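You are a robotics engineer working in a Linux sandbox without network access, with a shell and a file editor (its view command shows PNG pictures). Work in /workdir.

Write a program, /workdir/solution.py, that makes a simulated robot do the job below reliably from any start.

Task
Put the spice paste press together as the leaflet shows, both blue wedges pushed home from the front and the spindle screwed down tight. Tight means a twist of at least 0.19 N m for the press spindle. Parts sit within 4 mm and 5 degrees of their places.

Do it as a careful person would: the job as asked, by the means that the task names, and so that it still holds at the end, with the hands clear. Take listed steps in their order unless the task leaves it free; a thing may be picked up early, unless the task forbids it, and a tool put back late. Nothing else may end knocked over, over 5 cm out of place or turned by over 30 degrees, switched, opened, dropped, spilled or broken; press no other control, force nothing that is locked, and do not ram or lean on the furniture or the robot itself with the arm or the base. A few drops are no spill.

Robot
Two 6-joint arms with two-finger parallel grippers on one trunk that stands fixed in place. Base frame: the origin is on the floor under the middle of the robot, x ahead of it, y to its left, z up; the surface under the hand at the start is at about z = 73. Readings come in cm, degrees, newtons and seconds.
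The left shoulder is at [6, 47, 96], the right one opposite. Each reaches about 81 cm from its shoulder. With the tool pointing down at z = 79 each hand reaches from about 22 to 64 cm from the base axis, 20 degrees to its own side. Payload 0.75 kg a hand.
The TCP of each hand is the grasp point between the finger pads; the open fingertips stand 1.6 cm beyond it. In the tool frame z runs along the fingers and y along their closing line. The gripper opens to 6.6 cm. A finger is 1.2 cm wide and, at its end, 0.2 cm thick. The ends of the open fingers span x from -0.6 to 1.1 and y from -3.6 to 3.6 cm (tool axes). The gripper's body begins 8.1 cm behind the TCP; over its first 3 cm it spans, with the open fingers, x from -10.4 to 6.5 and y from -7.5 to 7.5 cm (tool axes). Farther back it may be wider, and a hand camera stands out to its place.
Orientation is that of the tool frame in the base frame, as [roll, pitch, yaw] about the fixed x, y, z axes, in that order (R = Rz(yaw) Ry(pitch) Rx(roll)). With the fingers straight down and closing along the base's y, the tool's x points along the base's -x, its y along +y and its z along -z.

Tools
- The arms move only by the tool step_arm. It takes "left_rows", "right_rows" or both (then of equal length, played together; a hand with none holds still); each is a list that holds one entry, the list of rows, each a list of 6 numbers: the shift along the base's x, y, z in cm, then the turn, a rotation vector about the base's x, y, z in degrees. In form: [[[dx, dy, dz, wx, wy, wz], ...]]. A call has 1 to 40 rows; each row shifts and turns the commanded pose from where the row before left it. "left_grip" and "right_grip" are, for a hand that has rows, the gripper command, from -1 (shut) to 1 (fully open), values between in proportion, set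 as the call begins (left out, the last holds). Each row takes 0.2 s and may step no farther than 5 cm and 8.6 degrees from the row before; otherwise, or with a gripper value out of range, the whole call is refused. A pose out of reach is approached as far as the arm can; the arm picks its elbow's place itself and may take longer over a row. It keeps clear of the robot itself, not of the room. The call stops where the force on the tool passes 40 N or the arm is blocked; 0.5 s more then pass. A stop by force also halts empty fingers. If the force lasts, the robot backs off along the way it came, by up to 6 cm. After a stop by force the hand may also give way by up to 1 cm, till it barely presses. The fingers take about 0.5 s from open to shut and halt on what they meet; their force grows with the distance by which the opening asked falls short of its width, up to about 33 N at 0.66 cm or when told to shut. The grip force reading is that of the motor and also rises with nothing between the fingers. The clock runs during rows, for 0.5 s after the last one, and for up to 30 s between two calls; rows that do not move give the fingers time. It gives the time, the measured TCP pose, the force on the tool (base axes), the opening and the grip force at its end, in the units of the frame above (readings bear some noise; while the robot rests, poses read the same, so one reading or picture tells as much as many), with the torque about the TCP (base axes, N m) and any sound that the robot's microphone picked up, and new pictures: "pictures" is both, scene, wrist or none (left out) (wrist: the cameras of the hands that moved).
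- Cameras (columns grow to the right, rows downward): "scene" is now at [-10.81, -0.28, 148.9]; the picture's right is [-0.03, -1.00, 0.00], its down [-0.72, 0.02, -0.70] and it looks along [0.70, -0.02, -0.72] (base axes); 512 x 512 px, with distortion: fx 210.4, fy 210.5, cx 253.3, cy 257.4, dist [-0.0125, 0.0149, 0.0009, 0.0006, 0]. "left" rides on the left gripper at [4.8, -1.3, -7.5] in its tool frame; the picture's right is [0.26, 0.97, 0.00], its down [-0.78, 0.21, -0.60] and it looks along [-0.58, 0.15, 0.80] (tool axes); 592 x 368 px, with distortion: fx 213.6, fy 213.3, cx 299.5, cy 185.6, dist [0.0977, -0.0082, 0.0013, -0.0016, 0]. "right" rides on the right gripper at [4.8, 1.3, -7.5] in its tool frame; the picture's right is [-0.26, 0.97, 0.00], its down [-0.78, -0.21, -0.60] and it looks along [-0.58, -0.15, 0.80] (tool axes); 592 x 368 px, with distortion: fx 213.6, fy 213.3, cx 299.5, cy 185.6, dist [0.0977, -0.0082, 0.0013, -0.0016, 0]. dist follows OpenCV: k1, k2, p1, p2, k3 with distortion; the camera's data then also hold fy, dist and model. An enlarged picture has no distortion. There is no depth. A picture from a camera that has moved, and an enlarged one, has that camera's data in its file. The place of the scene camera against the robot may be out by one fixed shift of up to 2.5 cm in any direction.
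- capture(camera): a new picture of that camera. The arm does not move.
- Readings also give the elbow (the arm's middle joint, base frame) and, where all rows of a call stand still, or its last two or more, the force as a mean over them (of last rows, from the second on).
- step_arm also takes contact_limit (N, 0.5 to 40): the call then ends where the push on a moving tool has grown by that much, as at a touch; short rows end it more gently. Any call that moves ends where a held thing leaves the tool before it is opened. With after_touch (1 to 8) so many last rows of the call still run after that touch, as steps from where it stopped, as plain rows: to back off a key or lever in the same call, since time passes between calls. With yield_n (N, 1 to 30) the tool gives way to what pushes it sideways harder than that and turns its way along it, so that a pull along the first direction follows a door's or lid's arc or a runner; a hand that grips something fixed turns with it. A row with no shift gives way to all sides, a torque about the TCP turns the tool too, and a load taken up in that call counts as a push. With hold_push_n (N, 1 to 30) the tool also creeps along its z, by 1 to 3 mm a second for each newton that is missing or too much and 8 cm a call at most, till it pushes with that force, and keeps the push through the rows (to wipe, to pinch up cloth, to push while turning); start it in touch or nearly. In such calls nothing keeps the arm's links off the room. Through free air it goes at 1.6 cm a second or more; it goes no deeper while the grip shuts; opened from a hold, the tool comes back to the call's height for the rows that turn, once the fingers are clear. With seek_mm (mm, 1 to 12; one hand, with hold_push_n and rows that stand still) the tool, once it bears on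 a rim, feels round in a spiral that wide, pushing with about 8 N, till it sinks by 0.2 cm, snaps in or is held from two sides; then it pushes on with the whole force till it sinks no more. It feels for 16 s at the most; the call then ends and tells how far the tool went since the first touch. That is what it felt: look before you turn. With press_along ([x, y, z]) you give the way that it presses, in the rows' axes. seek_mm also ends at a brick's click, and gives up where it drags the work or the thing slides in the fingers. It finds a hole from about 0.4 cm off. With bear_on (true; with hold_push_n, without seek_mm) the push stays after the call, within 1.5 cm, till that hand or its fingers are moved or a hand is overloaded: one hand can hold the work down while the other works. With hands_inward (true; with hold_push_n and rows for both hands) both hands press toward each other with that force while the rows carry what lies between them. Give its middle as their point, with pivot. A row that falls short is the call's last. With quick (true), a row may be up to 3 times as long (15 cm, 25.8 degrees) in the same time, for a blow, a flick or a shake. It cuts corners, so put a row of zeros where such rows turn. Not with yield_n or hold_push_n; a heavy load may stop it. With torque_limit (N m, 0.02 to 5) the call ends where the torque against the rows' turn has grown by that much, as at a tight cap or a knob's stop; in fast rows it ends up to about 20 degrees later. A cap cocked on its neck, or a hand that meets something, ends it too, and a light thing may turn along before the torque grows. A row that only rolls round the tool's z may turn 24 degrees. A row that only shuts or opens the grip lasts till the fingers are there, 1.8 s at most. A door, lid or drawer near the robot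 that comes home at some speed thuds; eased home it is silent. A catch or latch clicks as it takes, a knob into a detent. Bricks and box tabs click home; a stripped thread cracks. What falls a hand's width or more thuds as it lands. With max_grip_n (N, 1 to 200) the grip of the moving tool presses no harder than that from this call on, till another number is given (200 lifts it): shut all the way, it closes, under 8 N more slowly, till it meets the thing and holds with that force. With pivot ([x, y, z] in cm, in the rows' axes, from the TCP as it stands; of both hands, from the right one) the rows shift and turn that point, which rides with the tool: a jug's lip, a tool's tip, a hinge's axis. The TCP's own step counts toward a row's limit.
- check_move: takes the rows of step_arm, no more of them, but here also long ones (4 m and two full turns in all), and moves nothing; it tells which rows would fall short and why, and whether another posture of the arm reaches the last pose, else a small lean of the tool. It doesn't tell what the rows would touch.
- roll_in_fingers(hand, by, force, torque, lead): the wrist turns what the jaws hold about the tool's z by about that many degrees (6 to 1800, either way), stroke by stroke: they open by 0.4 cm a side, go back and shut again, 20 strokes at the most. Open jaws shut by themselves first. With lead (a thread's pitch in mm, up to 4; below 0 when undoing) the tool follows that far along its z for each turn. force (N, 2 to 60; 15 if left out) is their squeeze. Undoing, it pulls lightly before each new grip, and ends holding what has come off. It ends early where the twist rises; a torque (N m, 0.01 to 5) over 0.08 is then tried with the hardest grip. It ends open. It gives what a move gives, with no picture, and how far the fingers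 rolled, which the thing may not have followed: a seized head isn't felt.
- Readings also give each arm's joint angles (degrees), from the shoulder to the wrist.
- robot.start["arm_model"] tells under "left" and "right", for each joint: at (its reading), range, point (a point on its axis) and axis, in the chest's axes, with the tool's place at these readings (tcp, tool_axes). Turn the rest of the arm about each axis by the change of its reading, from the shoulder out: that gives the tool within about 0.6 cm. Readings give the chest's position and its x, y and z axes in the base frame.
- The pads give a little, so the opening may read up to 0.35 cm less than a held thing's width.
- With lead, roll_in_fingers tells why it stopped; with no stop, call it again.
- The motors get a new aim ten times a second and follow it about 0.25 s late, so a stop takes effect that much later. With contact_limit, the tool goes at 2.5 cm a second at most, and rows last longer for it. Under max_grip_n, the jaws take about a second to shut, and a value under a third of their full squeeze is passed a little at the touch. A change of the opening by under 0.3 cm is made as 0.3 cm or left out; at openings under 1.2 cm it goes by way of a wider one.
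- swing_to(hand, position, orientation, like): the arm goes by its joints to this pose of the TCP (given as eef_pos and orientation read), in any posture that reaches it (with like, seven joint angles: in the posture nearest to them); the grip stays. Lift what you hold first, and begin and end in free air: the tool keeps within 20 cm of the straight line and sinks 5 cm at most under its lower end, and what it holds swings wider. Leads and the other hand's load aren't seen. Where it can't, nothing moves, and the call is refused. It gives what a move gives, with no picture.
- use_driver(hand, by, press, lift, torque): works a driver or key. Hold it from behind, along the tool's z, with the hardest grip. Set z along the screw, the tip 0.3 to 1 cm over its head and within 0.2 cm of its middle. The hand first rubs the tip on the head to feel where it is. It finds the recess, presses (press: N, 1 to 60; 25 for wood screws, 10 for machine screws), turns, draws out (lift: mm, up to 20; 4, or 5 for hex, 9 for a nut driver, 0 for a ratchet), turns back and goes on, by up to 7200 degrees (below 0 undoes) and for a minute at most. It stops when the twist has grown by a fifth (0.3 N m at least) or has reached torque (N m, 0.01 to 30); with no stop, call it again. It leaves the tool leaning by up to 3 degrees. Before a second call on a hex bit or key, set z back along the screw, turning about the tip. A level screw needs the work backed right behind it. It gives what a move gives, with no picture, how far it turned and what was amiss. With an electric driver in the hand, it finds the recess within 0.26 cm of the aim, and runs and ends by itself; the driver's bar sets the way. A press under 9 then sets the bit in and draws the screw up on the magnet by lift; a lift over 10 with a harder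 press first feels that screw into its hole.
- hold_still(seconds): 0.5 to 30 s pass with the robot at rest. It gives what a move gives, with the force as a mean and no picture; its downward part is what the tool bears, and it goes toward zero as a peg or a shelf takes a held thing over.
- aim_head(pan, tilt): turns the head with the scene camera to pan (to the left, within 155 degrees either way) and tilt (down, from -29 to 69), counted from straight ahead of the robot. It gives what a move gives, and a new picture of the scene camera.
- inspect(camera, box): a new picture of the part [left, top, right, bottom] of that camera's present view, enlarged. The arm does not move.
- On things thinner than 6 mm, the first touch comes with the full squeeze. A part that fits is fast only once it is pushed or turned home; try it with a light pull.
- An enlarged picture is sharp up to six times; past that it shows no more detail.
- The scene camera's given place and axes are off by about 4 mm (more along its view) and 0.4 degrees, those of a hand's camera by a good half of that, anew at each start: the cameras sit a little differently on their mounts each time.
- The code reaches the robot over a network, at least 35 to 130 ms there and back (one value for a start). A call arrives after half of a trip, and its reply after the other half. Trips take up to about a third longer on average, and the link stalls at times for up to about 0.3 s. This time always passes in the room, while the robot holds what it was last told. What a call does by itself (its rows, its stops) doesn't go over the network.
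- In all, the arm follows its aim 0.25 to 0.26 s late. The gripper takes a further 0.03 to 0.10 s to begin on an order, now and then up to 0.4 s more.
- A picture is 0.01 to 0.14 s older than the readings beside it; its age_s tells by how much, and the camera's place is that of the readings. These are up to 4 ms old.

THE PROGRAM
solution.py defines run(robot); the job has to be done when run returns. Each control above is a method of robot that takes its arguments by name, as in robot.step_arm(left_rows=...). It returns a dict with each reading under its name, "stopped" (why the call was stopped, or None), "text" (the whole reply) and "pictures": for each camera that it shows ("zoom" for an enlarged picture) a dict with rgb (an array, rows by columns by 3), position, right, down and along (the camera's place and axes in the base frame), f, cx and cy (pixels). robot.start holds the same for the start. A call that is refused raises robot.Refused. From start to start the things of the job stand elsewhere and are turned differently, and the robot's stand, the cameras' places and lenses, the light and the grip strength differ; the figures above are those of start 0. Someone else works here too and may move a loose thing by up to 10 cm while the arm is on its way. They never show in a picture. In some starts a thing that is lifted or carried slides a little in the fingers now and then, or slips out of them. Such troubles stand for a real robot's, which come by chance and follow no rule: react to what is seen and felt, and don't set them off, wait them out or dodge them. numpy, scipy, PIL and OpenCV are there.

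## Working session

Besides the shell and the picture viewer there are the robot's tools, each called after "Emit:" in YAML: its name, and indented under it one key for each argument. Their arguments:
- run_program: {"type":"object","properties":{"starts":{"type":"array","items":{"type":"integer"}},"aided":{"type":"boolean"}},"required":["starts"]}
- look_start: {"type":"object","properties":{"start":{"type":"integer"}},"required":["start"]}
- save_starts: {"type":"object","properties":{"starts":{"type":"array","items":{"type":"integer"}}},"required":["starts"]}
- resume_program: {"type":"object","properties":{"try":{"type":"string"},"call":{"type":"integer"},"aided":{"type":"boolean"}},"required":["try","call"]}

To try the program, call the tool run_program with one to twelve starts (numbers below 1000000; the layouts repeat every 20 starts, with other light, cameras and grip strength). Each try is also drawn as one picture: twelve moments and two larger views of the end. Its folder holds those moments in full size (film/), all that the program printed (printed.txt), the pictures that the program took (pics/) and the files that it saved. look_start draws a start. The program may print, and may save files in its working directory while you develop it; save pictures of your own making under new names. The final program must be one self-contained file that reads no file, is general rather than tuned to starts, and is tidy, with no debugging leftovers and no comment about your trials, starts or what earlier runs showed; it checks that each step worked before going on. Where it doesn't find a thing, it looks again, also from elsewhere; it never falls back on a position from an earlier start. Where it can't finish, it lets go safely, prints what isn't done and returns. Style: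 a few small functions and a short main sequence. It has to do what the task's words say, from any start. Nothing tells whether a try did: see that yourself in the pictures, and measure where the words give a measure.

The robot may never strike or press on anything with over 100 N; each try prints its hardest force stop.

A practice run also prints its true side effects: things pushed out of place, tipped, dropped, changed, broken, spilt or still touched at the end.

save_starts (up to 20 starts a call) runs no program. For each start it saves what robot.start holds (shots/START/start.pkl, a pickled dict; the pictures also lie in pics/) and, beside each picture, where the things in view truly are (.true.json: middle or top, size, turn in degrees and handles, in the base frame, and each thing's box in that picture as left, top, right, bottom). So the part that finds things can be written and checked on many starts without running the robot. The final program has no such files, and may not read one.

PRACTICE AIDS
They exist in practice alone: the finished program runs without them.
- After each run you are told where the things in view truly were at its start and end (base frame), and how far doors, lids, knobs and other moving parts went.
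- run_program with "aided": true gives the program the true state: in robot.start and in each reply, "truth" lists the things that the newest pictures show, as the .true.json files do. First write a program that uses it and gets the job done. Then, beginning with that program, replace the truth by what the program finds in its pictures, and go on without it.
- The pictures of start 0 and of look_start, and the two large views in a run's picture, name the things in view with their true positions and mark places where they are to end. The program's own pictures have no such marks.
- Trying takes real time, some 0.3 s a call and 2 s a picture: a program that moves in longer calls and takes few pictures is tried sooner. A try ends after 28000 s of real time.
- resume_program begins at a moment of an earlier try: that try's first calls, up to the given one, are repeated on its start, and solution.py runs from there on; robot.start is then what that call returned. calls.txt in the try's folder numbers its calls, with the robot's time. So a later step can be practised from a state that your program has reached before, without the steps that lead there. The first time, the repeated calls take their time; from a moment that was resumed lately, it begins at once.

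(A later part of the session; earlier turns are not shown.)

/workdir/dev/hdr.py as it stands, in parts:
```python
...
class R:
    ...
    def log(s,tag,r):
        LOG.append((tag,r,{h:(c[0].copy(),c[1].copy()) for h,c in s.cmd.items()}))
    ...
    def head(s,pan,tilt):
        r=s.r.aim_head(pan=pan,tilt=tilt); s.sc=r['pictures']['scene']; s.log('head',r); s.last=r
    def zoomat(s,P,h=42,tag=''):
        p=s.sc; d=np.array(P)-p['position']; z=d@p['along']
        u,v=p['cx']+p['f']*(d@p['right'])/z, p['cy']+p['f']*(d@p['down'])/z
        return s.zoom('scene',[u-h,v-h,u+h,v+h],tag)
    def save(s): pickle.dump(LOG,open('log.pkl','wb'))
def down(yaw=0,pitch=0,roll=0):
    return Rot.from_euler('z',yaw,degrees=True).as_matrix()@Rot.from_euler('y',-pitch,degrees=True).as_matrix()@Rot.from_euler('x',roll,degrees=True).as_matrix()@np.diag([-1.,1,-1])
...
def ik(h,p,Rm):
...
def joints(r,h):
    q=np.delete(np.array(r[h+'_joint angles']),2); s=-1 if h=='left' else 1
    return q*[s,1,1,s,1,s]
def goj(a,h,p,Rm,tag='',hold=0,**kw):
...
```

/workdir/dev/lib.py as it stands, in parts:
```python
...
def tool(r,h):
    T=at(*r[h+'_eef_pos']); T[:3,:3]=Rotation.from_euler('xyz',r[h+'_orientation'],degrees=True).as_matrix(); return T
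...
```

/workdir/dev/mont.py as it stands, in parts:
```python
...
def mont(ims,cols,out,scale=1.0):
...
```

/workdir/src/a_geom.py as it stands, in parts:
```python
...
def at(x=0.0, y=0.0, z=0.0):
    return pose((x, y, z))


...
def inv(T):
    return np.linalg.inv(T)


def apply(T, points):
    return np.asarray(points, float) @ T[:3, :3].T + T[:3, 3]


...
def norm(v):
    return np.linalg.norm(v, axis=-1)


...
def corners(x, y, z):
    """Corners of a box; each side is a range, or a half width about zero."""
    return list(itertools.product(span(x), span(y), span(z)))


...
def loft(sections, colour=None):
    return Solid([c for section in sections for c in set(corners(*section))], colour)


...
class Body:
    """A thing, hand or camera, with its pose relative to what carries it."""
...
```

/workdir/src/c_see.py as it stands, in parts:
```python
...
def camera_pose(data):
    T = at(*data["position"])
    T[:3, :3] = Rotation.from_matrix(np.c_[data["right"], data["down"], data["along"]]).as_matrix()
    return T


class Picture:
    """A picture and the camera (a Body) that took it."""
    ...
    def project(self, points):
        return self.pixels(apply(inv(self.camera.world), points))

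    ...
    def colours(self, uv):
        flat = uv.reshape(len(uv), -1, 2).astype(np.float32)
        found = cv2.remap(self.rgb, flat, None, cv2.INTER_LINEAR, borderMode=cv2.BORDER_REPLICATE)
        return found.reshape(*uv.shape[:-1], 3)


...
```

```bash
cd /workdir && cat > /tmp/an.py <<'E'
import sys; sys.path.insert(0,'dev')
from hdr import *
np.set_printoptions(precision=2,suppress=True,linewidth=200)
L=pickle.load(open(f'runs/010_start0/log.pkl','rb'))
k=0
for tag,r,c in L:
    if not tag.startswith('j'): continue
    k+=1
    if not(k<20 or 38<k<58 or 76<k<96): continue
    qc=ik('left',*c['left'])
    p=np.array(r['left_eef_pos']);Rm=Rot.from_euler('xyz',r['left_orientation'],degrees=True).as_matrix()
    j=int(tag[1])
    print(tag,'%.1f'%qc[j],joints(r,'left')-qc,p-c['left'][0],r['left_force'])
E
python3 /tmp/an.py
```

```text
j0 -55.6 [ 0.21 -0.08 -0.02 -1.2   1.09  0.81] [-0.36  0.22  0.06] [-9.1, 12.7, 0.6]
j0 -54.6 [ 0.31  0.02 -0.02 -1.2   1.09  0.91] [-0.32  0.2   0.05] [-4.2, 5.2, 1.5]
j0 -53.6 [ 0.31  0.02 -0.12 -1.3   1.09  1.01] [-0.28  0.19  0.05] [0.2, 0.3, 2.2]
j0 -53.4 [ 0.21  0.02 -0.12 -1.3   0.69  0.91] [-0.28  0.05  0.02] [3.3, -5.4, 2.6]
j0 -53.2 [ 0.31  0.02 -0.02 -1.3   0.69  0.91] [-0.29  0.04  0.  ] [3.7, -5.6, 1.9]
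j0 -54.2 [ 0.61  0.02 -0.02 -1.3   0.89  0.81] [-0.05  0.35 -0.03] [-2.0, 4.7, -0.3]
j0 -55.2 [ 0.61  0.02  0.08 -1.3   0.69  0.91] [-0.05  0.28 -0.03] [2.8, -3.5, 1.4]
j0 -56.2 [ 0.51  0.02 -0.02 -1.4   1.09  0.91] [-0.18  0.32  0.04] [-3.5, 5.2, 1.5]
j0 -57.2 [ 0.71  0.02 -0.02 -1.3   0.99  0.91] [-0.03  0.39  0.  ] [-6.2, 10.2, -0.2]
j0 -58.2 [ 0.71  0.02 -0.02 -1.4   0.99  0.91] [0.03 0.4  0.03] [-4.7, 6.7, 0.0]
j0 -59.2 [ 0.81  0.02 -0.02 -1.4   0.99  1.11] [0.13 0.46 0.  ] [-6.0, 8.3, 0.8]
j0 -60.2 [ 0.81  0.02 -0.02 -1.4   0.99  1.11] [0.09 0.44 0.03] [-5.9, 7.6, -1.2]
j0 -60.4 [ 0.81  0.02 -0.02 -1.4   0.99  1.21] [0.12 0.42 0.02] [-4.5, 8.3, -0.2]
j0 -60.6 [ 0.81  0.02 -0.12 -1.4   1.09  1.21] [0.08 0.42 0.06] [-4.3, 9.3, 1.0]
j0 -59.6 [ 0.41  0.02 -0.12 -1.4   1.09  1.21] [-0.22  0.2   0.06] [-3.5, 4.8, 0.5]
j0 -58.6 [ 0.41  0.02 -0.22 -1.4   1.09  1.21] [-0.21  0.19  0.04] [-5.3, 7.4, 0.8]
j0 -57.6 [ 0.41  0.12 -0.22 -1.4   1.09  1.21] [-0.22  0.17  0.05] [-3.0, 4.5, 1.2]
j0 -56.6 [ 0.21  0.12 -0.22 -1.3   0.69  1.11] [-0.25 -0.    0.02] [1.7, -3.1, 2.2]
j0 -56.6 [ 0.31  0.12 -0.22 -1.3   0.79  0.91] [-0.2   0.07  0.02] [-4.9, 3.8, 0.6]
j2 69.0 [ 0.41 -0.38 -0.52 -1.2   0.99  1.11] [-0.02 -0.    0.59] [-0.4, 1.6, 1.7]
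j2 70.0 [ 0.41 -0.38 -0.72 -1.2   0.99  1.11] [ 0.07 -0.09  0.64] [1.2, -2.3, 3.2]
j2 71.0 [ 0.41 -0.38 -0.52 -1.2   0.89  1.11] [ 0.05 -0.07  0.56] [1.1, -3.2, 2.6]
j2 71.2 [ 0.51 -0.28 -0.32 -1.2   0.89  1.11] [0.01 0.03 0.47] [2.9, -3.6, 3.2]
j2 71.4 [ 0.51 -0.28 -0.02 -1.2   0.59  1.11] [-0.02  0.1   0.3 ] [3.7, -4.5, 2.3]
j2 70.4 [ 0.51 -0.28  0.18 -1.2   1.09  1.11] [-0.22  0.36  0.15] [-8.6, 12.4, 0.2]
j2 69.4 [ 0.51 -0.18  0.18 -1.2   1.09  1.11] [-0.24  0.38  0.09] [-8.7, 12.7, 0.1]
j2 68.4 [ 0.51 -0.18  0.68 -1.2   0.79  1.11] [-0.31  0.51 -0.18] [-6.4, 8.9, 1.1]
j2 67.4 [ 0.41 -0.18  0.68 -1.2   0.79  1.11] [-0.29  0.5  -0.18] [-7.4, 11.1, -0.1]
j2 66.4 [ 0.41 -0.18  0.88 -1.3   0.79  1.11] [-0.37  0.58 -0.32] [-5.7, 8.2, 0.1]
j2 65.4 [ 0.41 -0.08  0.28 -1.3   0.99  1.11] [-0.24  0.36 -0.05] [-8.6, 13.6, 0.2]
j2 64.4 [ 0.41 -0.08  0.58 -1.3   0.79  1.11] [-0.27  0.43 -0.21] [-5.4, 6.1, 0.4]
j2 64.2 [ 0.41 -0.08  0.58 -1.3   0.69  1.11] [-0.29  0.44 -0.24] [-7.6, 10.6, -0.3]
j2 64.0 [ 0.41 -0.08  0.38 -1.3   0.89  1.11] [-0.26  0.42 -0.15] [-8.7, 13.4, -0.4]
j2 65.0 [ 0.51 -0.08 -0.32 -1.3   0.69  1.21] [-0.01  0.07  0.18] [3.0, -5.3, 1.7]
j2 66.0 [ 0.51 -0.08 -0.22 -1.3   0.69  1.21] [-0.03  0.1   0.18] [1.8, -2.9, 2.5]
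j2 67.0 [ 0.51 -0.08 -0.12 -1.3   0.69  1.01] [-0.05  0.14  0.12] [3.6, -4.7, 2.4]
j2 68.0 [ 0.51 -0.08 -0.12 -1.3   0.59  1.01] [-0.04  0.15  0.12] [3.4, -4.6, 2.0]
j2 68.0 [ 0.51 -0.08 -0.02 -1.3   0.59  1.01] [-0.1   0.19  0.06] [1.5, -2.4, 1.5]
j4 70.9 [ 0.51  0.12 -0.02 -1.3   0.99  0.91] [-0.2   0.3  -0.07] [-4.6, 6.2, -0.2]
j4 71.9 [ 0.51  0.12  0.18 -1.3   0.09  0.91] [-0.1   0.14 -0.22] [3.4, -4.5, 0.3]
j4 72.9 [ 0.51  0.12  0.18 -1.3   0.79  0.91] [-0.2   0.33 -0.2 ] [-4.7, 7.7, 1.0]
j4 73.1 [ 0.51  0.12  0.18 -1.3   0.69  0.91] [-0.17  0.28 -0.19] [-2.5, 2.6, -0.8]
j4 73.3 [ 0.51  0.12  0.18 -1.3   0.49  0.91] [-0.13  0.22 -0.2 ] [-1.8, 2.9, -0.6]
j4 72.3 [ 0.51  0.12  0.18 -1.3   1.29  0.91] [-0.28  0.46 -0.18] [-4.9, 6.3, 1.2]
j4 71.3 [ 0.51  0.12  0.08 -1.2   1.09  0.91] [-0.22  0.4  -0.19] [-0.9, 1.9, 0.3]
j4 70.3 [ 0.51  0.12  0.08 -1.2   0.89  0.91] [-0.17  0.34 -0.19] [-0.4, 1.0, 1.0]
j4 69.3 [ 0.51  0.12  0.08 -1.2   0.79  1.01] [-0.18  0.34 -0.2 ] [0.6, -1.8, 0.7]
j4 68.3 [ 0.51  0.12  0.08 -1.3   0.89  1.01] [-0.15  0.32 -0.17] [0.2, 0.4, 1.6]
j4 67.3 [ 0.51  0.12 -0.12 -1.3   1.69  1.01] [-0.28  0.49 -0.09] [-6.7, 10.4, 1.0]
j4 66.3 [ 0.51  0.22 -0.12 -1.3   1.49  1.01] [-0.23  0.44 -0.11] [-4.6, 7.0, 0.5]
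j4 66.1 [ 0.51  0.22 -0.22 -1.3   1.49  1.01] [-0.19  0.42 -0.1 ] [-7.9, 11.4, -0.4]
j4 65.9 [ 0.51  0.22 -0.22 -1.3   1.39  1.01] [-0.16  0.33 -0.08] [-2.7, 2.1, 1.7]
j4 66.9 [ 0.51  0.22 -0.22 -1.3   0.49  1.01] [ 0.    0.08 -0.06] [0.5, -2.0, 1.5]
j4 67.9 [ 0.51  0.22 -0.22 -1.3   0.69  1.01] [-0.03  0.16 -0.1 ] [-3.5, 4.2, 0.0]
j4 68.9 [ 0.51  0.22 -0.22 -1.3   0.89  1.01] [-0.08  0.2  -0.09] [-2.9, 5.8, 0.1]
j4 69.9 [ 0.51  0.22 -0.22 -1.3   0.89  1.01] [-0.09  0.21 -0.09] [-4.8, 5.5, -0.4]
j4 69.9 [ 0.51  0.22 -0.32 -1.3   0.99  1.01] [-0.08  0.2  -0.08] [-3.2, 4.6, -0.2]
```

```bash
cd /workdir && cat > /tmp/an.py <<'E'
import sys; sys.path.insert(0,'dev')
from hdr import *
np.set_printoptions(precision=2,suppress=True,linewidth=200)
L=pickle.load(open(f'runs/009_start0/log.pkl','rb'))
k=0
for tag,r,c in L:
    if 'left_eef_pos' not in r or tag=='fing': continue
    k+=1
    if k>60: break
    qc=ik('left',*c['left'])
    p=np.array(r['left_eef_pos'])
    print(tag,r['time'],c['left'][0],joints(r,'left')-qc,p-c['left'][0],r['left_force'])
print(len(L))
E
python3 /tmp/an.py; python3 - <<'E'
import pickle
s=pickle.load(open('/workdir/shots/0/start.pkl','rb'))
print(s.keys()); print(s['arm_model']['left'])
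E
```

```text
start 0.0 [ 38.06  17.3  100.02] [ 0.02  0.04  0.04 -0.03  0.01  0.13] [0. 0. 0.] [0.1, 0.3, -0.2]
 2.4 [33. 30. 84.] [ 0.1   0.42 -0.18 -0.8   0.56  0.8 ] [-0.17 -0.04 -0.16] [7.3, -5.2, -2.3]
 15.6 [33. 30. 84.] [ 0.3   0.12  0.12 -0.9   0.46  1.  ] [-0.25  0.08 -0.09] [3.2, -2.8, -2.3]
 28.6 [33. 30. 84.] [ 0.3  -0.08  0.22 -0.9   0.46  1.  ] [-0.22  0.1  -0.02] [2.3, -2.0, -2.2]
 31.6 [36.  3. 85.] [ 0.41 -0.24  0.16 -1.2   0.88  0.61] [-0.23  0.26  0.11] [-5.6, 6.5, 0.4]
wait 33.2 [36.  3. 85.] [ 0.41 -0.24  0.16 -1.3   0.88  0.61] [-0.22  0.24  0.11] [-3.2, 5.3, 1.7]
wait 34.7 [36.  3. 85.] [ 0.41 -0.14  0.16 -1.3   0.88  0.61] [-0.21  0.23  0.1 ] [-4.6, 5.2, 1.8]
wait 36.3 [36.  3. 85.] [ 0.41 -0.14  0.06 -1.3   0.88  0.61] [-0.21  0.22  0.09] [-4.1, 5.5, 0.9]
wait 37.9 [36.  3. 85.] [ 0.41 -0.14  0.06 -1.3   0.78  0.61] [-0.21  0.21  0.08] [-3.3, 4.4, 0.7]
ax0 38.6 [36.1  3.  85. ] [ 0.32 -0.26  0.3  -1.3   0.67  0.62] [-0.3   0.21  0.07] [-5.8, 9.4, 0.0]
ax0 39.4 [36.2  3.  85. ] [ 0.34 -0.29  0.43 -1.3   0.66  0.64] [-0.32  0.19  0.08] [-9.6, 13.1, -1.1]
ax0 40.2 [36.3  3.  85. ] [ 0.35 -0.42  0.57 -1.3   0.55  0.65] [-0.29  0.25  0.09] [-7.5, 10.8, 0.4]
ax0 40.9 [36.2  3.  85. ] [ 0.44 -0.29  0.33 -1.3   0.66  0.74] [-0.18  0.25  0.09] [-5.8, 8.8, -0.2]
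ax0 41.7 [36.1  3.  85. ] [ 0.52 -0.16  0.1  -1.3   0.77  0.82] [-0.08  0.24  0.09] [-2.5, 4.4, 1.0]
ax0 42.5 [36.  3. 85.] [ 0.61 -0.04 -0.14 -1.3   0.88  0.91] [0.02 0.24 0.08] [-3.1, 4.3, 0.4]
ax0 43.2 [35.9  3.  85. ] [ 0.7   0.09 -0.37 -1.3   0.98  1.  ] [0.11 0.24 0.07] [0.1, 0.7, 0.2]
ax0 44.0 [35.8  3.  85. ] [ 0.69  0.21 -0.6  -1.3   1.09  1.09] [0.13 0.18 0.08] [3.2, -4.4, 1.9]
ax0 44.8 [35.7  3.  85. ] [ 0.68  0.33 -0.83 -1.3   1.19  1.08] [0.13 0.18 0.05] [3.4, -6.1, 2.4]
ax0 45.5 [35.8  3.  85. ] [ 0.59  0.31 -0.5  -1.3   0.99  0.99] [0.02 0.19 0.03] [3.2, -4.6, 2.5]
ax0 46.3 [35.9  3.  85. ] [ 0.5   0.19 -0.27 -1.3   0.88  0.9 ] [-0.09  0.19  0.01] [1.6, -3.0, 1.4]
ax0 47.0 [36.  3. 85.] [ 0.41  0.06 -0.04 -1.3   0.78  0.81] [-0.17  0.21  0.  ] [-2.9, 3.4, 1.1]
ax1 47.8 [36.   3.1 85. ] [ 0.45  0.24 -0.38 -1.3   0.93  0.75] [-0.14  0.12 -0.05] [3.8, -7.1, 1.8]
ax1 48.6 [36.   3.2 85. ] [ 0.39  0.42 -0.61 -1.3   1.09  0.69] [-0.14  0.04 -0.07] [3.7, -5.4, 1.6]
ax1 49.3 [36.   3.3 85. ] [ 0.43  0.6  -0.55 -1.3   1.04  0.63] [-0.19  0.12 -0.28] [4.6, -7.8, 1.0]
ax1 50.1 [36.   3.2 85. ] [ 0.49  0.42 -0.11 -1.3   0.89  0.79] [-0.2   0.24 -0.3 ] [4.8, -7.3, 0.9]
ax1 50.9 [36.   3.1 85. ] [ 0.55  0.24  0.22 -1.3   0.73  0.85] [-0.2   0.34 -0.31] [-2.4, 3.9, -0.4]
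ax1 51.6 [36.  3. 85.] [ 0.61  0.06  0.46 -1.3   0.58  0.81] [-0.2   0.44 -0.3 ] [-6.4, 9.9, -1.6]
ax1 52.4 [36.   2.9 85. ] [ 0.57 -0.12  0.5  -1.3   0.62  0.87] [-0.17  0.45 -0.16] [-8.9, 11.4, -1.7]
ax1 53.2 [36.   2.8 85. ] [ 0.63 -0.31  0.45 -1.3   0.66  0.93] [-0.11  0.41  0.04] [-9.6, 13.5, -0.3]
ax1 53.9 [36.   2.7 85. ] [ 0.69 -0.29  0.19 -1.3   0.8   0.99] [-0.04  0.36  0.11] [-8.7, 14.7, 0.7]
ax1 54.7 [36.   2.8 85. ] [ 0.63 -0.01 -0.15 -1.3   0.96  0.93] [-0.04  0.25  0.11] [-1.3, 1.5, 1.6]
ax1 55.5 [36.   2.9 85. ] [ 0.57  0.18 -0.5  -1.3   1.12  0.87] [-0.04  0.15  0.09] [2.6, -2.9, 2.7]
ax1 56.2 [36.  3. 85.] [ 0.51  0.36 -0.54 -1.3   1.18  0.81] [-0.11  0.14 -0.01] [4.7, -6.8, 2.1]
ax2 57.0 [36.   3.  85.1] [ 0.51  0.43 -0.47 -1.3   1.04  0.81] [-0.12  0.15 -0.13] [2.6, -3.0, 1.4]
ax2 57.8 [36.   3.  85.2] [ 0.51  0.5  -0.3  -1.3   0.9   0.81] [-0.12  0.16 -0.24] [1.8, -3.5, -0.2]
ax2 58.5 [36.   3.  85.3] [ 0.51  0.57 -0.23 -1.3   0.75  0.81] [-0.14  0.19 -0.35] [-3.3, 3.1, -0.5]
ax2 59.3 [36.   3.  85.2] [ 0.51  0.5  -0.4  -1.3   0.9   0.81] [-0.14  0.19 -0.25] [-0.4, 0.6, 0.3]
ax2 60.0 [36.   3.  85.1] [ 0.51  0.43 -0.37 -1.3   1.04  0.81] [-0.14  0.19 -0.15] [0.6, -1.4, 1.1]
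ax2 60.8 [36.  3. 85.] [ 0.51  0.36 -0.44 -1.3   1.18  0.81] [-0.13  0.17 -0.06] [0.8, -2.6, 1.1]
ax2 61.6 [36.   3.  84.9] [ 0.51  0.29 -0.51 -1.3   1.21  0.81] [-0.13  0.19  0.  ] [0.8, -1.7, 2.0]
ax2 62.3 [36.   3.  84.8] [ 0.51  0.22 -0.47 -1.3   1.05  0.81] [-0.1   0.14  0.05] [4.3, -6.2, 2.7]
ax2 63.1 [36.   3.  84.7] [ 0.51  0.15 -0.44 -1.3   0.99  0.81] [-0.07  0.14  0.08] [3.2, -5.9, 3.2]
ax2 63.9 [36.   3.  84.8] [ 0.51  0.22 -0.37 -1.3   0.85  0.81] [-0.08  0.15 -0.04] [2.9, -2.0, 1.8]
ax2 64.6 [36.   3.  84.9] [ 0.51  0.29 -0.21 -1.3   0.71  0.81] [-0.09  0.16 -0.16] [2.7, -2.3, 0.9]
ax2 65.4 [36.  3. 85.] [ 0.51  0.36 -0.14 -1.4   0.58  0.81] [-0.09  0.17 -0.27] [1.9, -3.4, 0.7]
ax3 66.2 [36.  3. 85.] [ 0.62  0.04  0.36 -1.39  0.69  1.01] [-0.15  0.38 -0.22] [-7.0, 11.1, -1.5]
ax3 66.9 [36.  3. 85.] [ 0.62 -0.28  0.76 -1.18  0.39  0.89] [-0.12  0.49 -0.12] [-7.7, 12.3, -0.5]
ax3 67.7 [36.  3. 85.] [ 0.63 -0.31  0.37 -1.37  0.6   0.97] [-0.12  0.36  0.08] [-9.2, 14.2, -0.3]
ax3 68.5 [36.  3. 85.] [ 0.52  0.02 -0.24 -1.08  1.39  0.79] [-0.12  0.34  0.09] [-6.3, 9.7, -0.1]
ax3 69.2 [36.  3. 85.] [ 0.42  0.44 -0.84 -1.09  1.49  0.71] [-0.09  0.14  0.07] [2.9, -2.4, 2.3]
ax3 70.0 [36.  3. 85.] [ 0.41  0.76 -0.94 -1.1   1.58  0.71] [-0.11  0.15 -0.18] [5.0, -7.7, 1.7]
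ax3 70.8 [36.  3. 85.] [ 0.31  0.98 -0.73 -0.8   1.26  0.51] [-0.15  0.2  -0.58] [6.3, -9.4, 1.9]
ax3 71.5 [36.  3. 85.] [ 0.4   1.29 -0.71 -1.2   1.24  0.71] [-0.22  0.25 -0.86] [6.5, -10.7, 0.0]
ax3 72.3 [36.  3. 85.] [ 0.39  1.6  -0.89 -1.1   1.63  0.7 ] [-0.27  0.31 -1.04] [8.0, -11.9, 0.6]
ax3 73.0 [36.  3. 85.] [ 0.5   1.29 -0.21 -1.2   0.64  0.91] [-0.2   0.32 -1.1 ] [1.1, -1.1, -1.5]
ax3 73.8 [36.  3. 85.] [ 0.61  0.98  0.07 -1.4   0.96  1.11] [-0.25  0.5  -0.94] [-5.8, 8.4, -2.0]
ax3 74.6 [36.  3. 85.] [ 0.61  0.66  0.16 -1.2   0.78  1.01] [-0.12  0.5  -0.68] [-6.4, 9.8, -2.2]
ax4 75.3 [36.  3. 85.] [ 0.46  0.44  0.27 -1.07  0.7   0.73] [-0.24  0.42 -0.57] [-5.8, 9.6, -2.2]
ax4 76.1 [36.  3. 85.] [ 0.3   0.22  0.48 -1.04  0.53  0.45] [-0.32  0.32 -0.44] [-7.3, 11.8, -2.0]
ax4 76.9 [36.  3. 85.] [ 0.25 -0.    0.79 -0.92  0.25  0.48] [-0.28  0.36 -0.4 ] [-8.2, 10.2, -1.3]
91
dict_keys(['stopped', 'text', 'time', 'left_eef_pos', 'left_orientation', 'left_force', 'left_wrist_torque', 'left_width', 'left_gripper_force', 'left_joint angles', 'left_elbow', 'right_eef_pos', 'right_orientation', 'right_force', 'right_wrist_torque', 'right_width', 'right_gripper_force', 'right_joint angles', 'right_elbow', 'chest position', 'chest axes', 'head pan, tilt', 'pictures', 'arm_model'])
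{'at': [42.79, 16.26, 0.0, 79.75, 0.03, 84.72, 42.62], 'range': [[-175.0, 175.0], [-104.0, 70.0], [0.0, 0.0], [2.0, 178.0], [-175.0, 175.0], [-105.0, 126.0], [-175.0, 175.0]], 'point': [[6.0, 47.0, -4.8], [6.0, 47.0, 0.0], [6.0, 47.0, 0.0], [16.36, 37.41, 27.13], [30.96, 23.9, 25.04], [38.26, 17.14, 23.99], [38.15, 17.23, 13.52]], 'axis': [[0.0, 0.0, -1.0], [0.6793, 0.7339, 0.0], [0.0, 0.0, 0.0], [0.6793, 0.7339, 0.0], [-0.7298, 0.6755, 0.1048], [0.6792, 0.7339, -0.0005], [0.0097, -0.0083, 0.9999]], 'slides': [False, False, False, False, False, False, False], 'tcp': [38.07, 17.31, 4.02], 'tool_axes': [[-1.0, 0.0021, 0.0089], [0.0021, 1.0, 0.0083], [-0.0089, 0.0083, -0.9999]]}
```

```bash
cd /workdir
cp dev/hdr.py solution.py && cat >> solution.py <<'E'
def run(robot):
    a=R(robot)
    goj(a,'right',[25,-45,105],down())
    a.head(0,46)
    C=np.array(a.sc['position']); P=np.array([40,5,100.])
    v=(P+[0,9,0]-C); v/=np.linalg.norm(v)
    z=np.array([0,-1.,0]); z-=v*(z@v); z/=np.linalg.norm(z)
    goj(a,'left',[38,20,106],down())
    for k,y in enumerate((v,np.cross(z,v),-np.cross(z,v),-v)):
        Rm=np.c_[np.cross(y,z),y,z]
        q=ik('left',P,Rm); print(q)
        if q is None or abs(q[5])>170: continue
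        goj(a,'left',P,Rm,hold=3,grip=1 if k!=2 else -1)
        a.head(0,46)
        a.zoomat(P+[0,10,0],48,'z')
    a.save()
E
```

```text
(no output)
```

Emit:
run_program:
  starts: [0]

```text
start 0: the program ran to its end; ended at 21 s after 12 calls; force stops 0; side effects: none; picture: runs/011_start0/film.png
truly, at the start (base frame, cm): paste press base middle [52.0, 2.0, 80.7], turned -90.0 degrees; mould frame middle [64.2, 37.5, 75.5], turned -90.0 degrees; long divider middle [54.5, 37.5, 75.5], turned -90.0 degrees; short divider middle [48.8, 37.5, 75.5], turned -90.0 degrees; red press block middle [48.4, -17.4, 76.1], turned 2.0 degrees; red press block middle [49.0, -32.2, 76.1], turned 2.0 degrees; black press block middle [48.7, -24.8, 76.1], turned 2.0 degrees; black press block middle [49.3, -39.6, 76.1], turned 2.0 degrees; pressure plate middle [66.0, -27.7, 74.9], turned -88.0 degrees; press beam middle [57.5, -28.1, 74.9], turned -88.0 degrees; locking wedge middle [51.9, 25.0, 74.7], turned -90.0 degrees; locking wedge middle [51.9, 19.8, 74.7], turned -90.0 degrees; press spindle middle [64.5, 22.0, 77.9], turned -90.0 degrees; parts board middle [58.0, 31.5, 75.4], turned -90.0 degrees; parts board middle [57.5, -28.1, 73.4], turned -88.0 degrees
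truly, at the end (base frame, cm): paste press base middle [52.0, 2.0, 80.7], turned -90.0 degrees; mould frame middle [64.2, 37.5, 75.5], turned -90.0 degrees; long divider middle [54.5, 37.5, 75.5], turned -90.0 degrees; short divider middle [48.8, 37.5, 75.5], turned -90.0 degrees; red press block middle [48.4, -17.4, 76.1], turned 2.0 degrees; red press block middle [49.0, -32.2, 76.1], turned 2.0 degrees; black press block middle [48.7, -24.8, 76.1], turned 2.0 degrees; black press block middle [49.3, -39.6, 76.1], turned 2.0 degrees; pressure plate middle [66.0, -27.7, 74.9], turned -88.0 degrees; press beam middle [57.5, -28.1, 74.9], turned -88.0 degrees; locking wedge middle [51.9, 25.0, 74.7], turned -90.0 degrees; locking wedge middle [51.9, 19.8, 74.7], turned -90.0 degrees; press spindle middle [64.5, 22.0, 77.9], turned -90.0 degrees; parts board middle [58.0, 31.5, 75.4], turned -90.0 degrees
[ -35.69266709   19.60372197  111.11294427 -115.7926895    52.54665154
   93.15511065]
[ -35.69266709   19.60372197  111.11294427 -115.7926895    52.54665154
 -176.84488935]
[ -35.69266709   19.60372197  111.11294427 -115.7926895    52.54665154
    3.15511065]
[ -35.69266709   19.60372197  111.11294427 -115.7926895    52.54665154
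  -86.84488935]
```

```bash
cd /workdir && cat dev/mont.py && cat > /tmp/an.py <<'E'
exec(open('dev/lib.py').read())
L=pickle.load(open('runs/011_start0/log.pkl','rb'))
ims=[]
for tag,r,c in L:
    if 'left_eef_pos' in r: last=r
    if tag=='z':
        d=r['pictures']['zoom']; cam=Body('c',None,camera_pose(d)); p=Picture(d,cam)
        im=cv2.resize(d['rgb'],None,fx=1.3,fy=1.3); im=np.clip((im/255.)**0.6*255,0,255).astype(np.uint8)
        T=tool(last,'left'); k=len(ims)
        ax=0 if k in(0,2) else 1
        for a in range(-10,11,2):
            for z in range(-22,3,2):
                P=np.zeros(3); P[ax]=a; P[2]=z
                u=p.project(apply(T,P[None]))[0]*1.3
                cv2.circle(im,(int(u[0]),int(u[1])),2 if (a==0 or z in(0,-10,-20)) else 1,(255,0,0) if a>0 else (255,255,0),-1)
        ims.append(im[60:-60])
cv2.imwrite('/tmp/o.png',np.vstack([np.hstack(ims[:2]),np.hstack([ims[2],ims[2]*0])])[:,:,::-1])
E
python3 /tmp/an.py
```

```text
import sys
from PIL import Image
def mont(ims,cols,out,scale=1.0):
    ims=[Image.open(i) if isinstance(i,str) else (i if isinstance(i,Image.Image) else Image.fromarray(i)) for i in ims]
    if scale!=1: ims=[i.resize((int(i.width*scale),int(i.height*scale)),Image.LANCZOS) for i in ims]
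    w=max(i.width for i in ims); rows=[ims[k:k+cols] for k in range(0,len(ims),cols)]
    H=[max(i.height for i in r) for r in rows]
    W=Image.new('RGB',(w*cols,sum(H)))
    for j,r in enumerate(rows):
        for k,i in enumerate(r): W.paste(i,(k*w,sum(H[:j])))
    W.save(out)
if __name__=='__main__':
    mont(sys.argv[4:],int(sys.argv[1]),sys.argv[3],float(sys.argv[2]))
```

View /tmp/o.png

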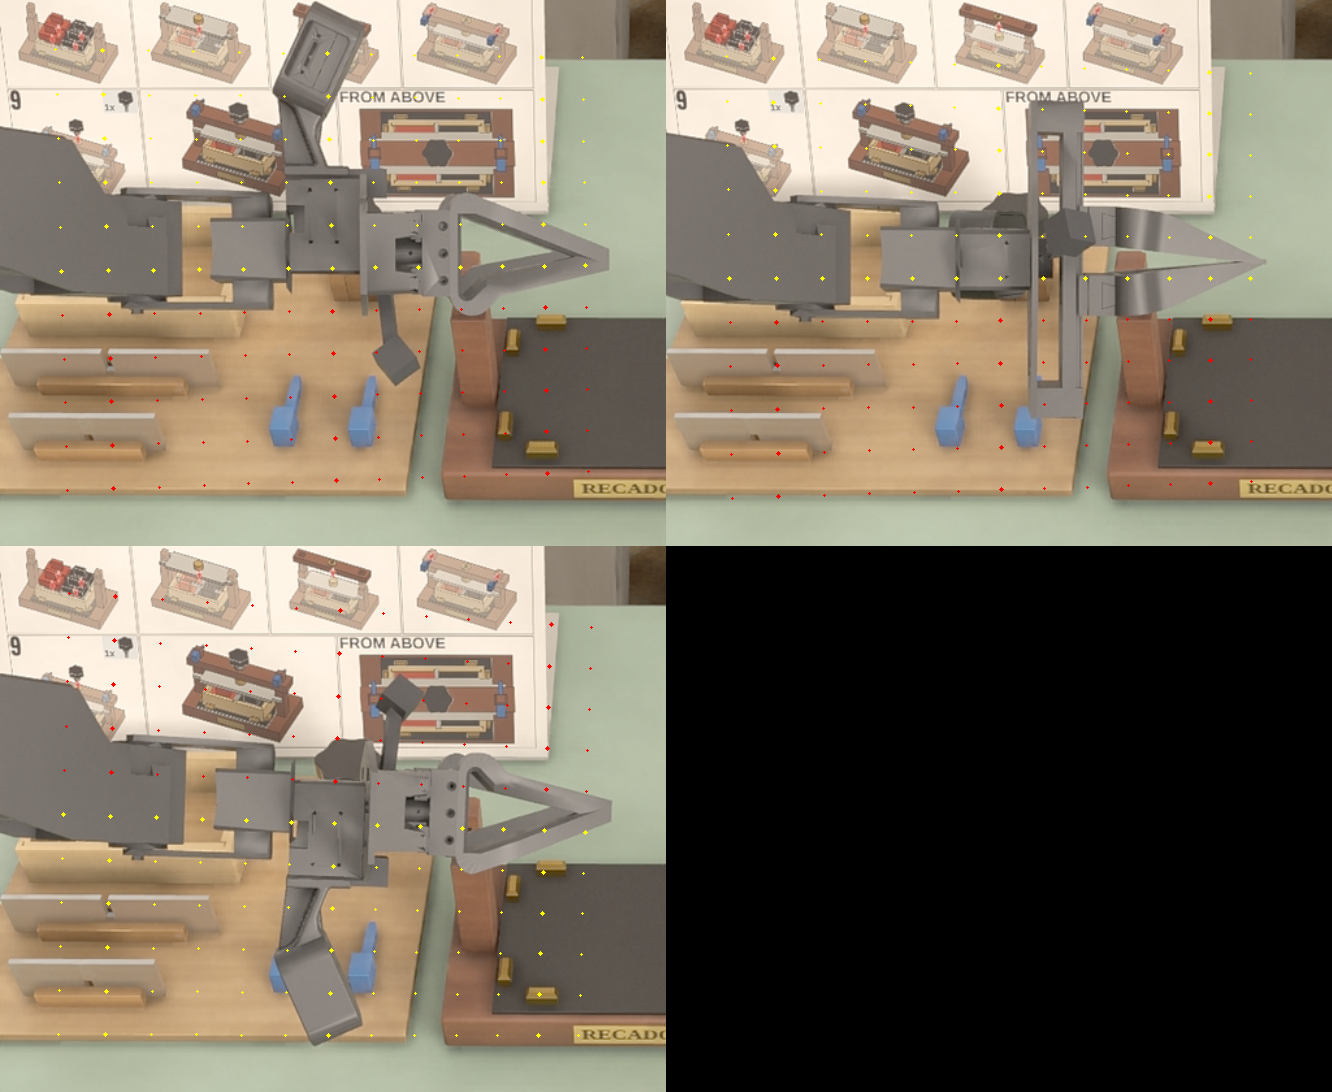

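```bash
cd /workdir && cat > /tmp/an.py <<'E'
exec(open('dev/lib.py').read())
L=pickle.load(open('runs/009_start0/log.pkl','rb'))
ims=[]
def finger(k): return loft([((-0.45,0.55),(0,0.15*k),(1.6,1.6)),((-2.3,2.6),(0,2.3*k),(-3.8,-3.8)),((-2.3,2.6),(0,2.5*k),(-5,-5)),(2,(0,2.5*k),(-7,-7))],'grey')
n=0
for tag,r,c in L:
    if tag=='fing':
      for h,d in r['pictures'].items():
        if h not in('left','right'): continue
        w=r[h+'_width']; n+=1
        if n not in (1,3,5,6,8,10): continue
        cam=Body('c',None,camera_pose(d)); p=Picture(d,cam); T=tool(r,h)
        im=np.clip((d['rgb']/255.)**0.6*255,0,255).astype(np.uint8).copy()
        for k in(1,-1):
            s=finger(k)
            for i,j,_,_ in s.edges:
                P=apply(T@at(0,k*w/2,0),np.linspace(s.corners[i],s.corners[j],10)); 
                if (apply(inv(cam.world),P)[:,2]<1).any(): continue
                cv2.polylines(im,[(p.project(P)*8).astype(np.int32)],False,(255,0,0),1,cv2.LINE_AA,3)
        cv2.putText(im,f'{h} {w}',(5,20),0,.6,(0,0,0)); ims.append(im)
mont(ims,2,'/tmp/o.png')
E
python3 /tmp/an.py
```

```text
(no output)
```

View /tmp/o.png

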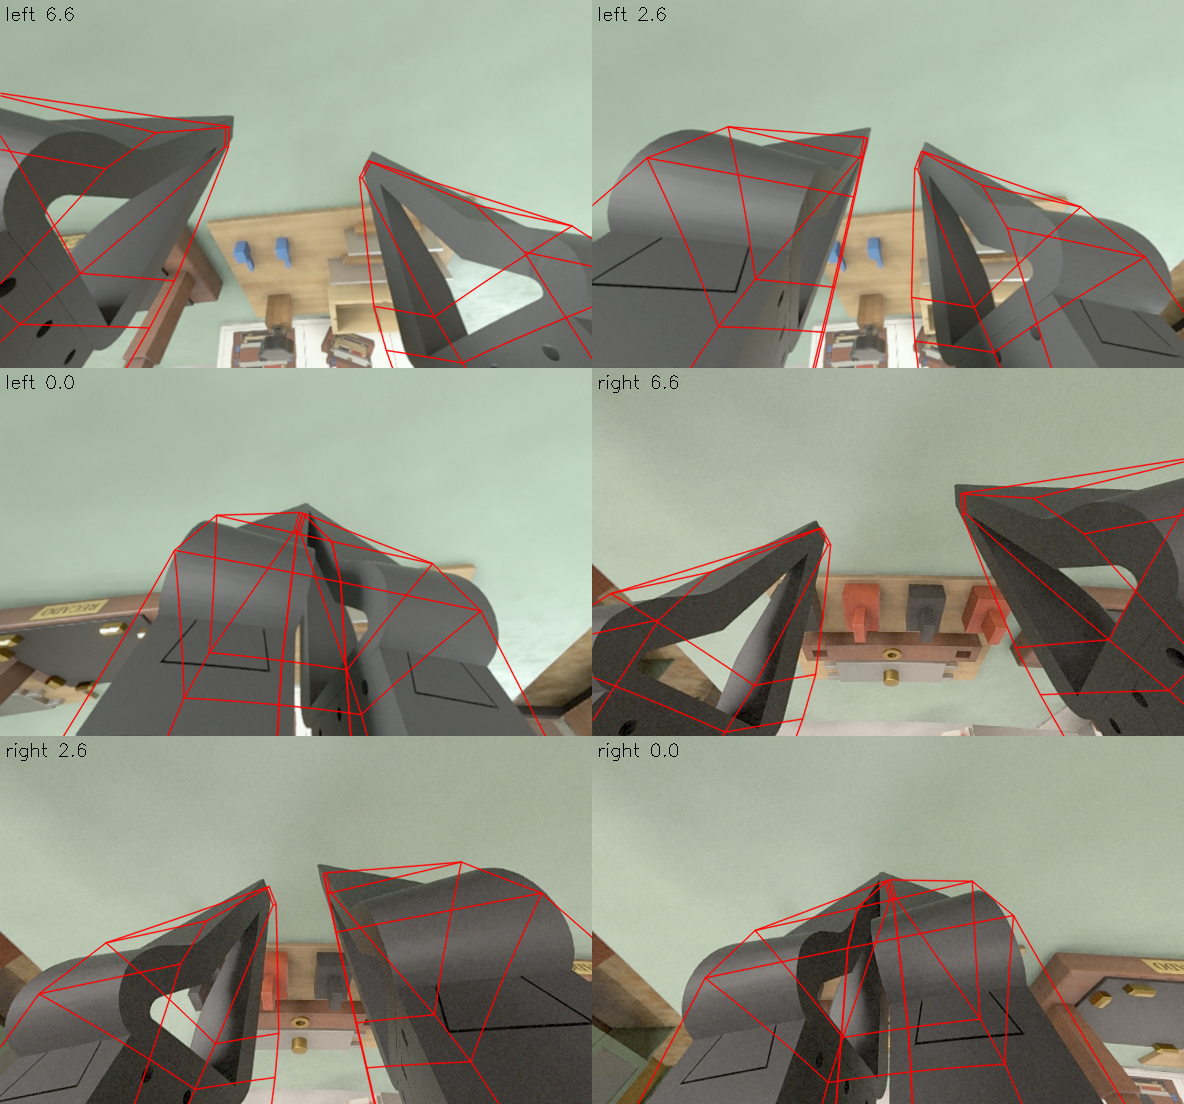

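```bash
cd /workdir && cat > /tmp/an.py <<'E'
exec(open('dev/lib.py').read())
for f in('runs/011_start0','runs/010_start0'):
  L=pickle.load(open(f+'/log.pkl','rb'))
  for tag,r,c in L[:12]:
    if 'head pan, tilt' in r: print(tag,r['head pan, tilt'],{k:np.array(v['position']) for k,v in r['pictures'].items() if k=='scene'})
ims=[]
for s in range(20):
    r=pickle.load(open(f'shots/{s}/start.pkl','rb')); d=r['pictures']['scene']
    p=Picture(d,Body('c',None,camera_pose(d)))
    X,Y=np.meshgrid(np.arange(95,5,-0.5),np.arange(70,-70,-0.5),indexing='ij')
    im=p.colours(p.project(np.stack([X,Y,X*0+73],-1).reshape(-1,3)).reshape(*X.shape,2)).astype(np.uint8).copy()
    for x in(25,35): cv2.line(im,(130,int((95-x)*2)),(150,int((95-x)*2)),(255,0,0))
    cv2.putText(im,str(s),(2,175),0,.5,(255,255,0)); ims.append(im)
    print(s,r['head pan, tilt'],r['chest position'],np.array(d['position']),d['f'],r['arm_model']['left']['point'][1])
mont(ims,5,'/tmp/o.png')
E
python3 /tmp/an.py
```

```text
start [-1.6, 45.9] {'scene': array([-10.81,  -0.28, 148.9 ])}
 [-1.6, 45.9] {}
head [0.0, 46.1] {'scene': array([-10.83,   0.01, 148.86])}
 [0.0, 46.1] {}
 [0.0, 46.1] {}
head [0.0, 46.1] {'scene': array([-10.83,   0.01, 148.86])}
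 [0.0, 46.1] {}
head [0.0, 46.1] {'scene': array([-10.83,   0.01, 148.86])}
 [0.0, 46.1] {}
head [0.0, 46.1] {'scene': array([-10.83,   0.01, 148.86])}
start [-1.6, 45.9] {'scene': array([-10.81,  -0.28, 148.9 ])}
 [-1.6, 45.9] {}
 [-1.6, 45.9] {}
j0 [-1.6, 45.9] {}
j0 [-1.6, 45.9] {}
j0 [-1.6, 45.9] {}
j0 [-1.6, 45.9] {}
j0 [-1.6, 45.9] {}
j0 [-1.6, 45.9] {}
j0 [-1.6, 45.9] {}
j0 [-1.6, 45.9] {}
j0 [-1.6, 45.9] {}
0 [-1.6, 45.9] [0.0, 0.01, 96.0] [-10.81  -0.28 148.9 ] 210.4 [6.0, 47.0, 0.0]
1 [-4.2, 53.1] [0.01, -0.0, 96.0] [-11.74  -0.66 147.71] 262.0 [6.0, 47.0, 0.0]
2 [0.7, 37.5] [-0.01, 0.01, 96.02] [ -9.96   0.12 150.4 ] 198.5 [6.0, 47.0, 0.0]
3 [4.2, 42.1] [0.01, 0.01, 96.01] [-10.43   0.75 149.56] 241.2 [6.0, 47.0, 0.0]
4 [3.0, 34.5] [-0.0, -0.01, 96.01] [ -9.71   0.58 150.98] 215.3 [6.0, 47.0, 0.0]
5 [0.7, 41.7] [-0.0, 0.01, 95.99] [-10.37   0.13 149.63] 194.7 [6.0, 47.0, 0.0]
6 [5.3, 40.4] [0.01, -0.0, 96.0] [-10.27   0.98 149.87] 220.3 [6.0, 47.0, 0.0]
7 [-5.4, 32.9] [-0.01, 0.01, 96.0] [ -9.63  -1.06 151.29] 197.8 [6.0, 47.0, 0.0]
8 [-1.5, 46.5] [-0.01, 0.01, 96.0] [-10.89  -0.26 148.78] 217.8 [6.0, 47.0, 0.0]
9 [0.0, 44.2] [0.01, 0.0, 96.01] [-10.63   0.01 149.18] 229.3 [6.0, 47.0, 0.0]
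10 [4.5, 48.4] [0.01, -0.0, 96.01] [-11.14   0.75 148.48] 259.2 [6.0, 47.0, 0.0]
11 [-1.2, 41.0] [-0.0, 0.01, 96.01] [-10.28  -0.21 149.77] 254.1 [6.0, 47.0, 0.0]
12 [0.4, 51.4] [-0.01, 0.01, 96.0] [-11.5    0.08 147.97] 219.8 [6.0, 47.0, 0.0]
13 [-0.6, 50.1] [0.01, 0.01, 96.0] [-11.32  -0.09 148.19] 192.3 [6.0, 47.0, 0.0]
14 [0.8, 37.6] [-0.01, -0.01, 96.02] [ -9.96   0.16 150.39] 252.3 [6.0, 47.0, 0.0]
15 [1.0, 38.8] [0.0, -0.0, 96.01] [-10.08   0.18 150.17] 259.6 [6.0, 47.0, 0.0]
16 [0.4, 41.5] [-0.03, 0.01, 96.0] [-10.33   0.08 149.68] 246.3 [6.0, 47.0, 0.0]
17 [-5.4, 33.9] [-0.01, -0.01, 96.01] [ -9.71  -1.04 151.08] 206.2 [6.0, 47.0, 0.0]
18 [-1.9, 42.9] [-0.01, 0.01, 96.0] [-10.48  -0.33 149.43] 264.5 [6.0, 47.0, 0.0]
19 [-1.1, 46.7] [0.02, 0.01, 96.0] [-10.9   -0.19 148.76] 202.6 [6.0, 47.0, 0.0]
```

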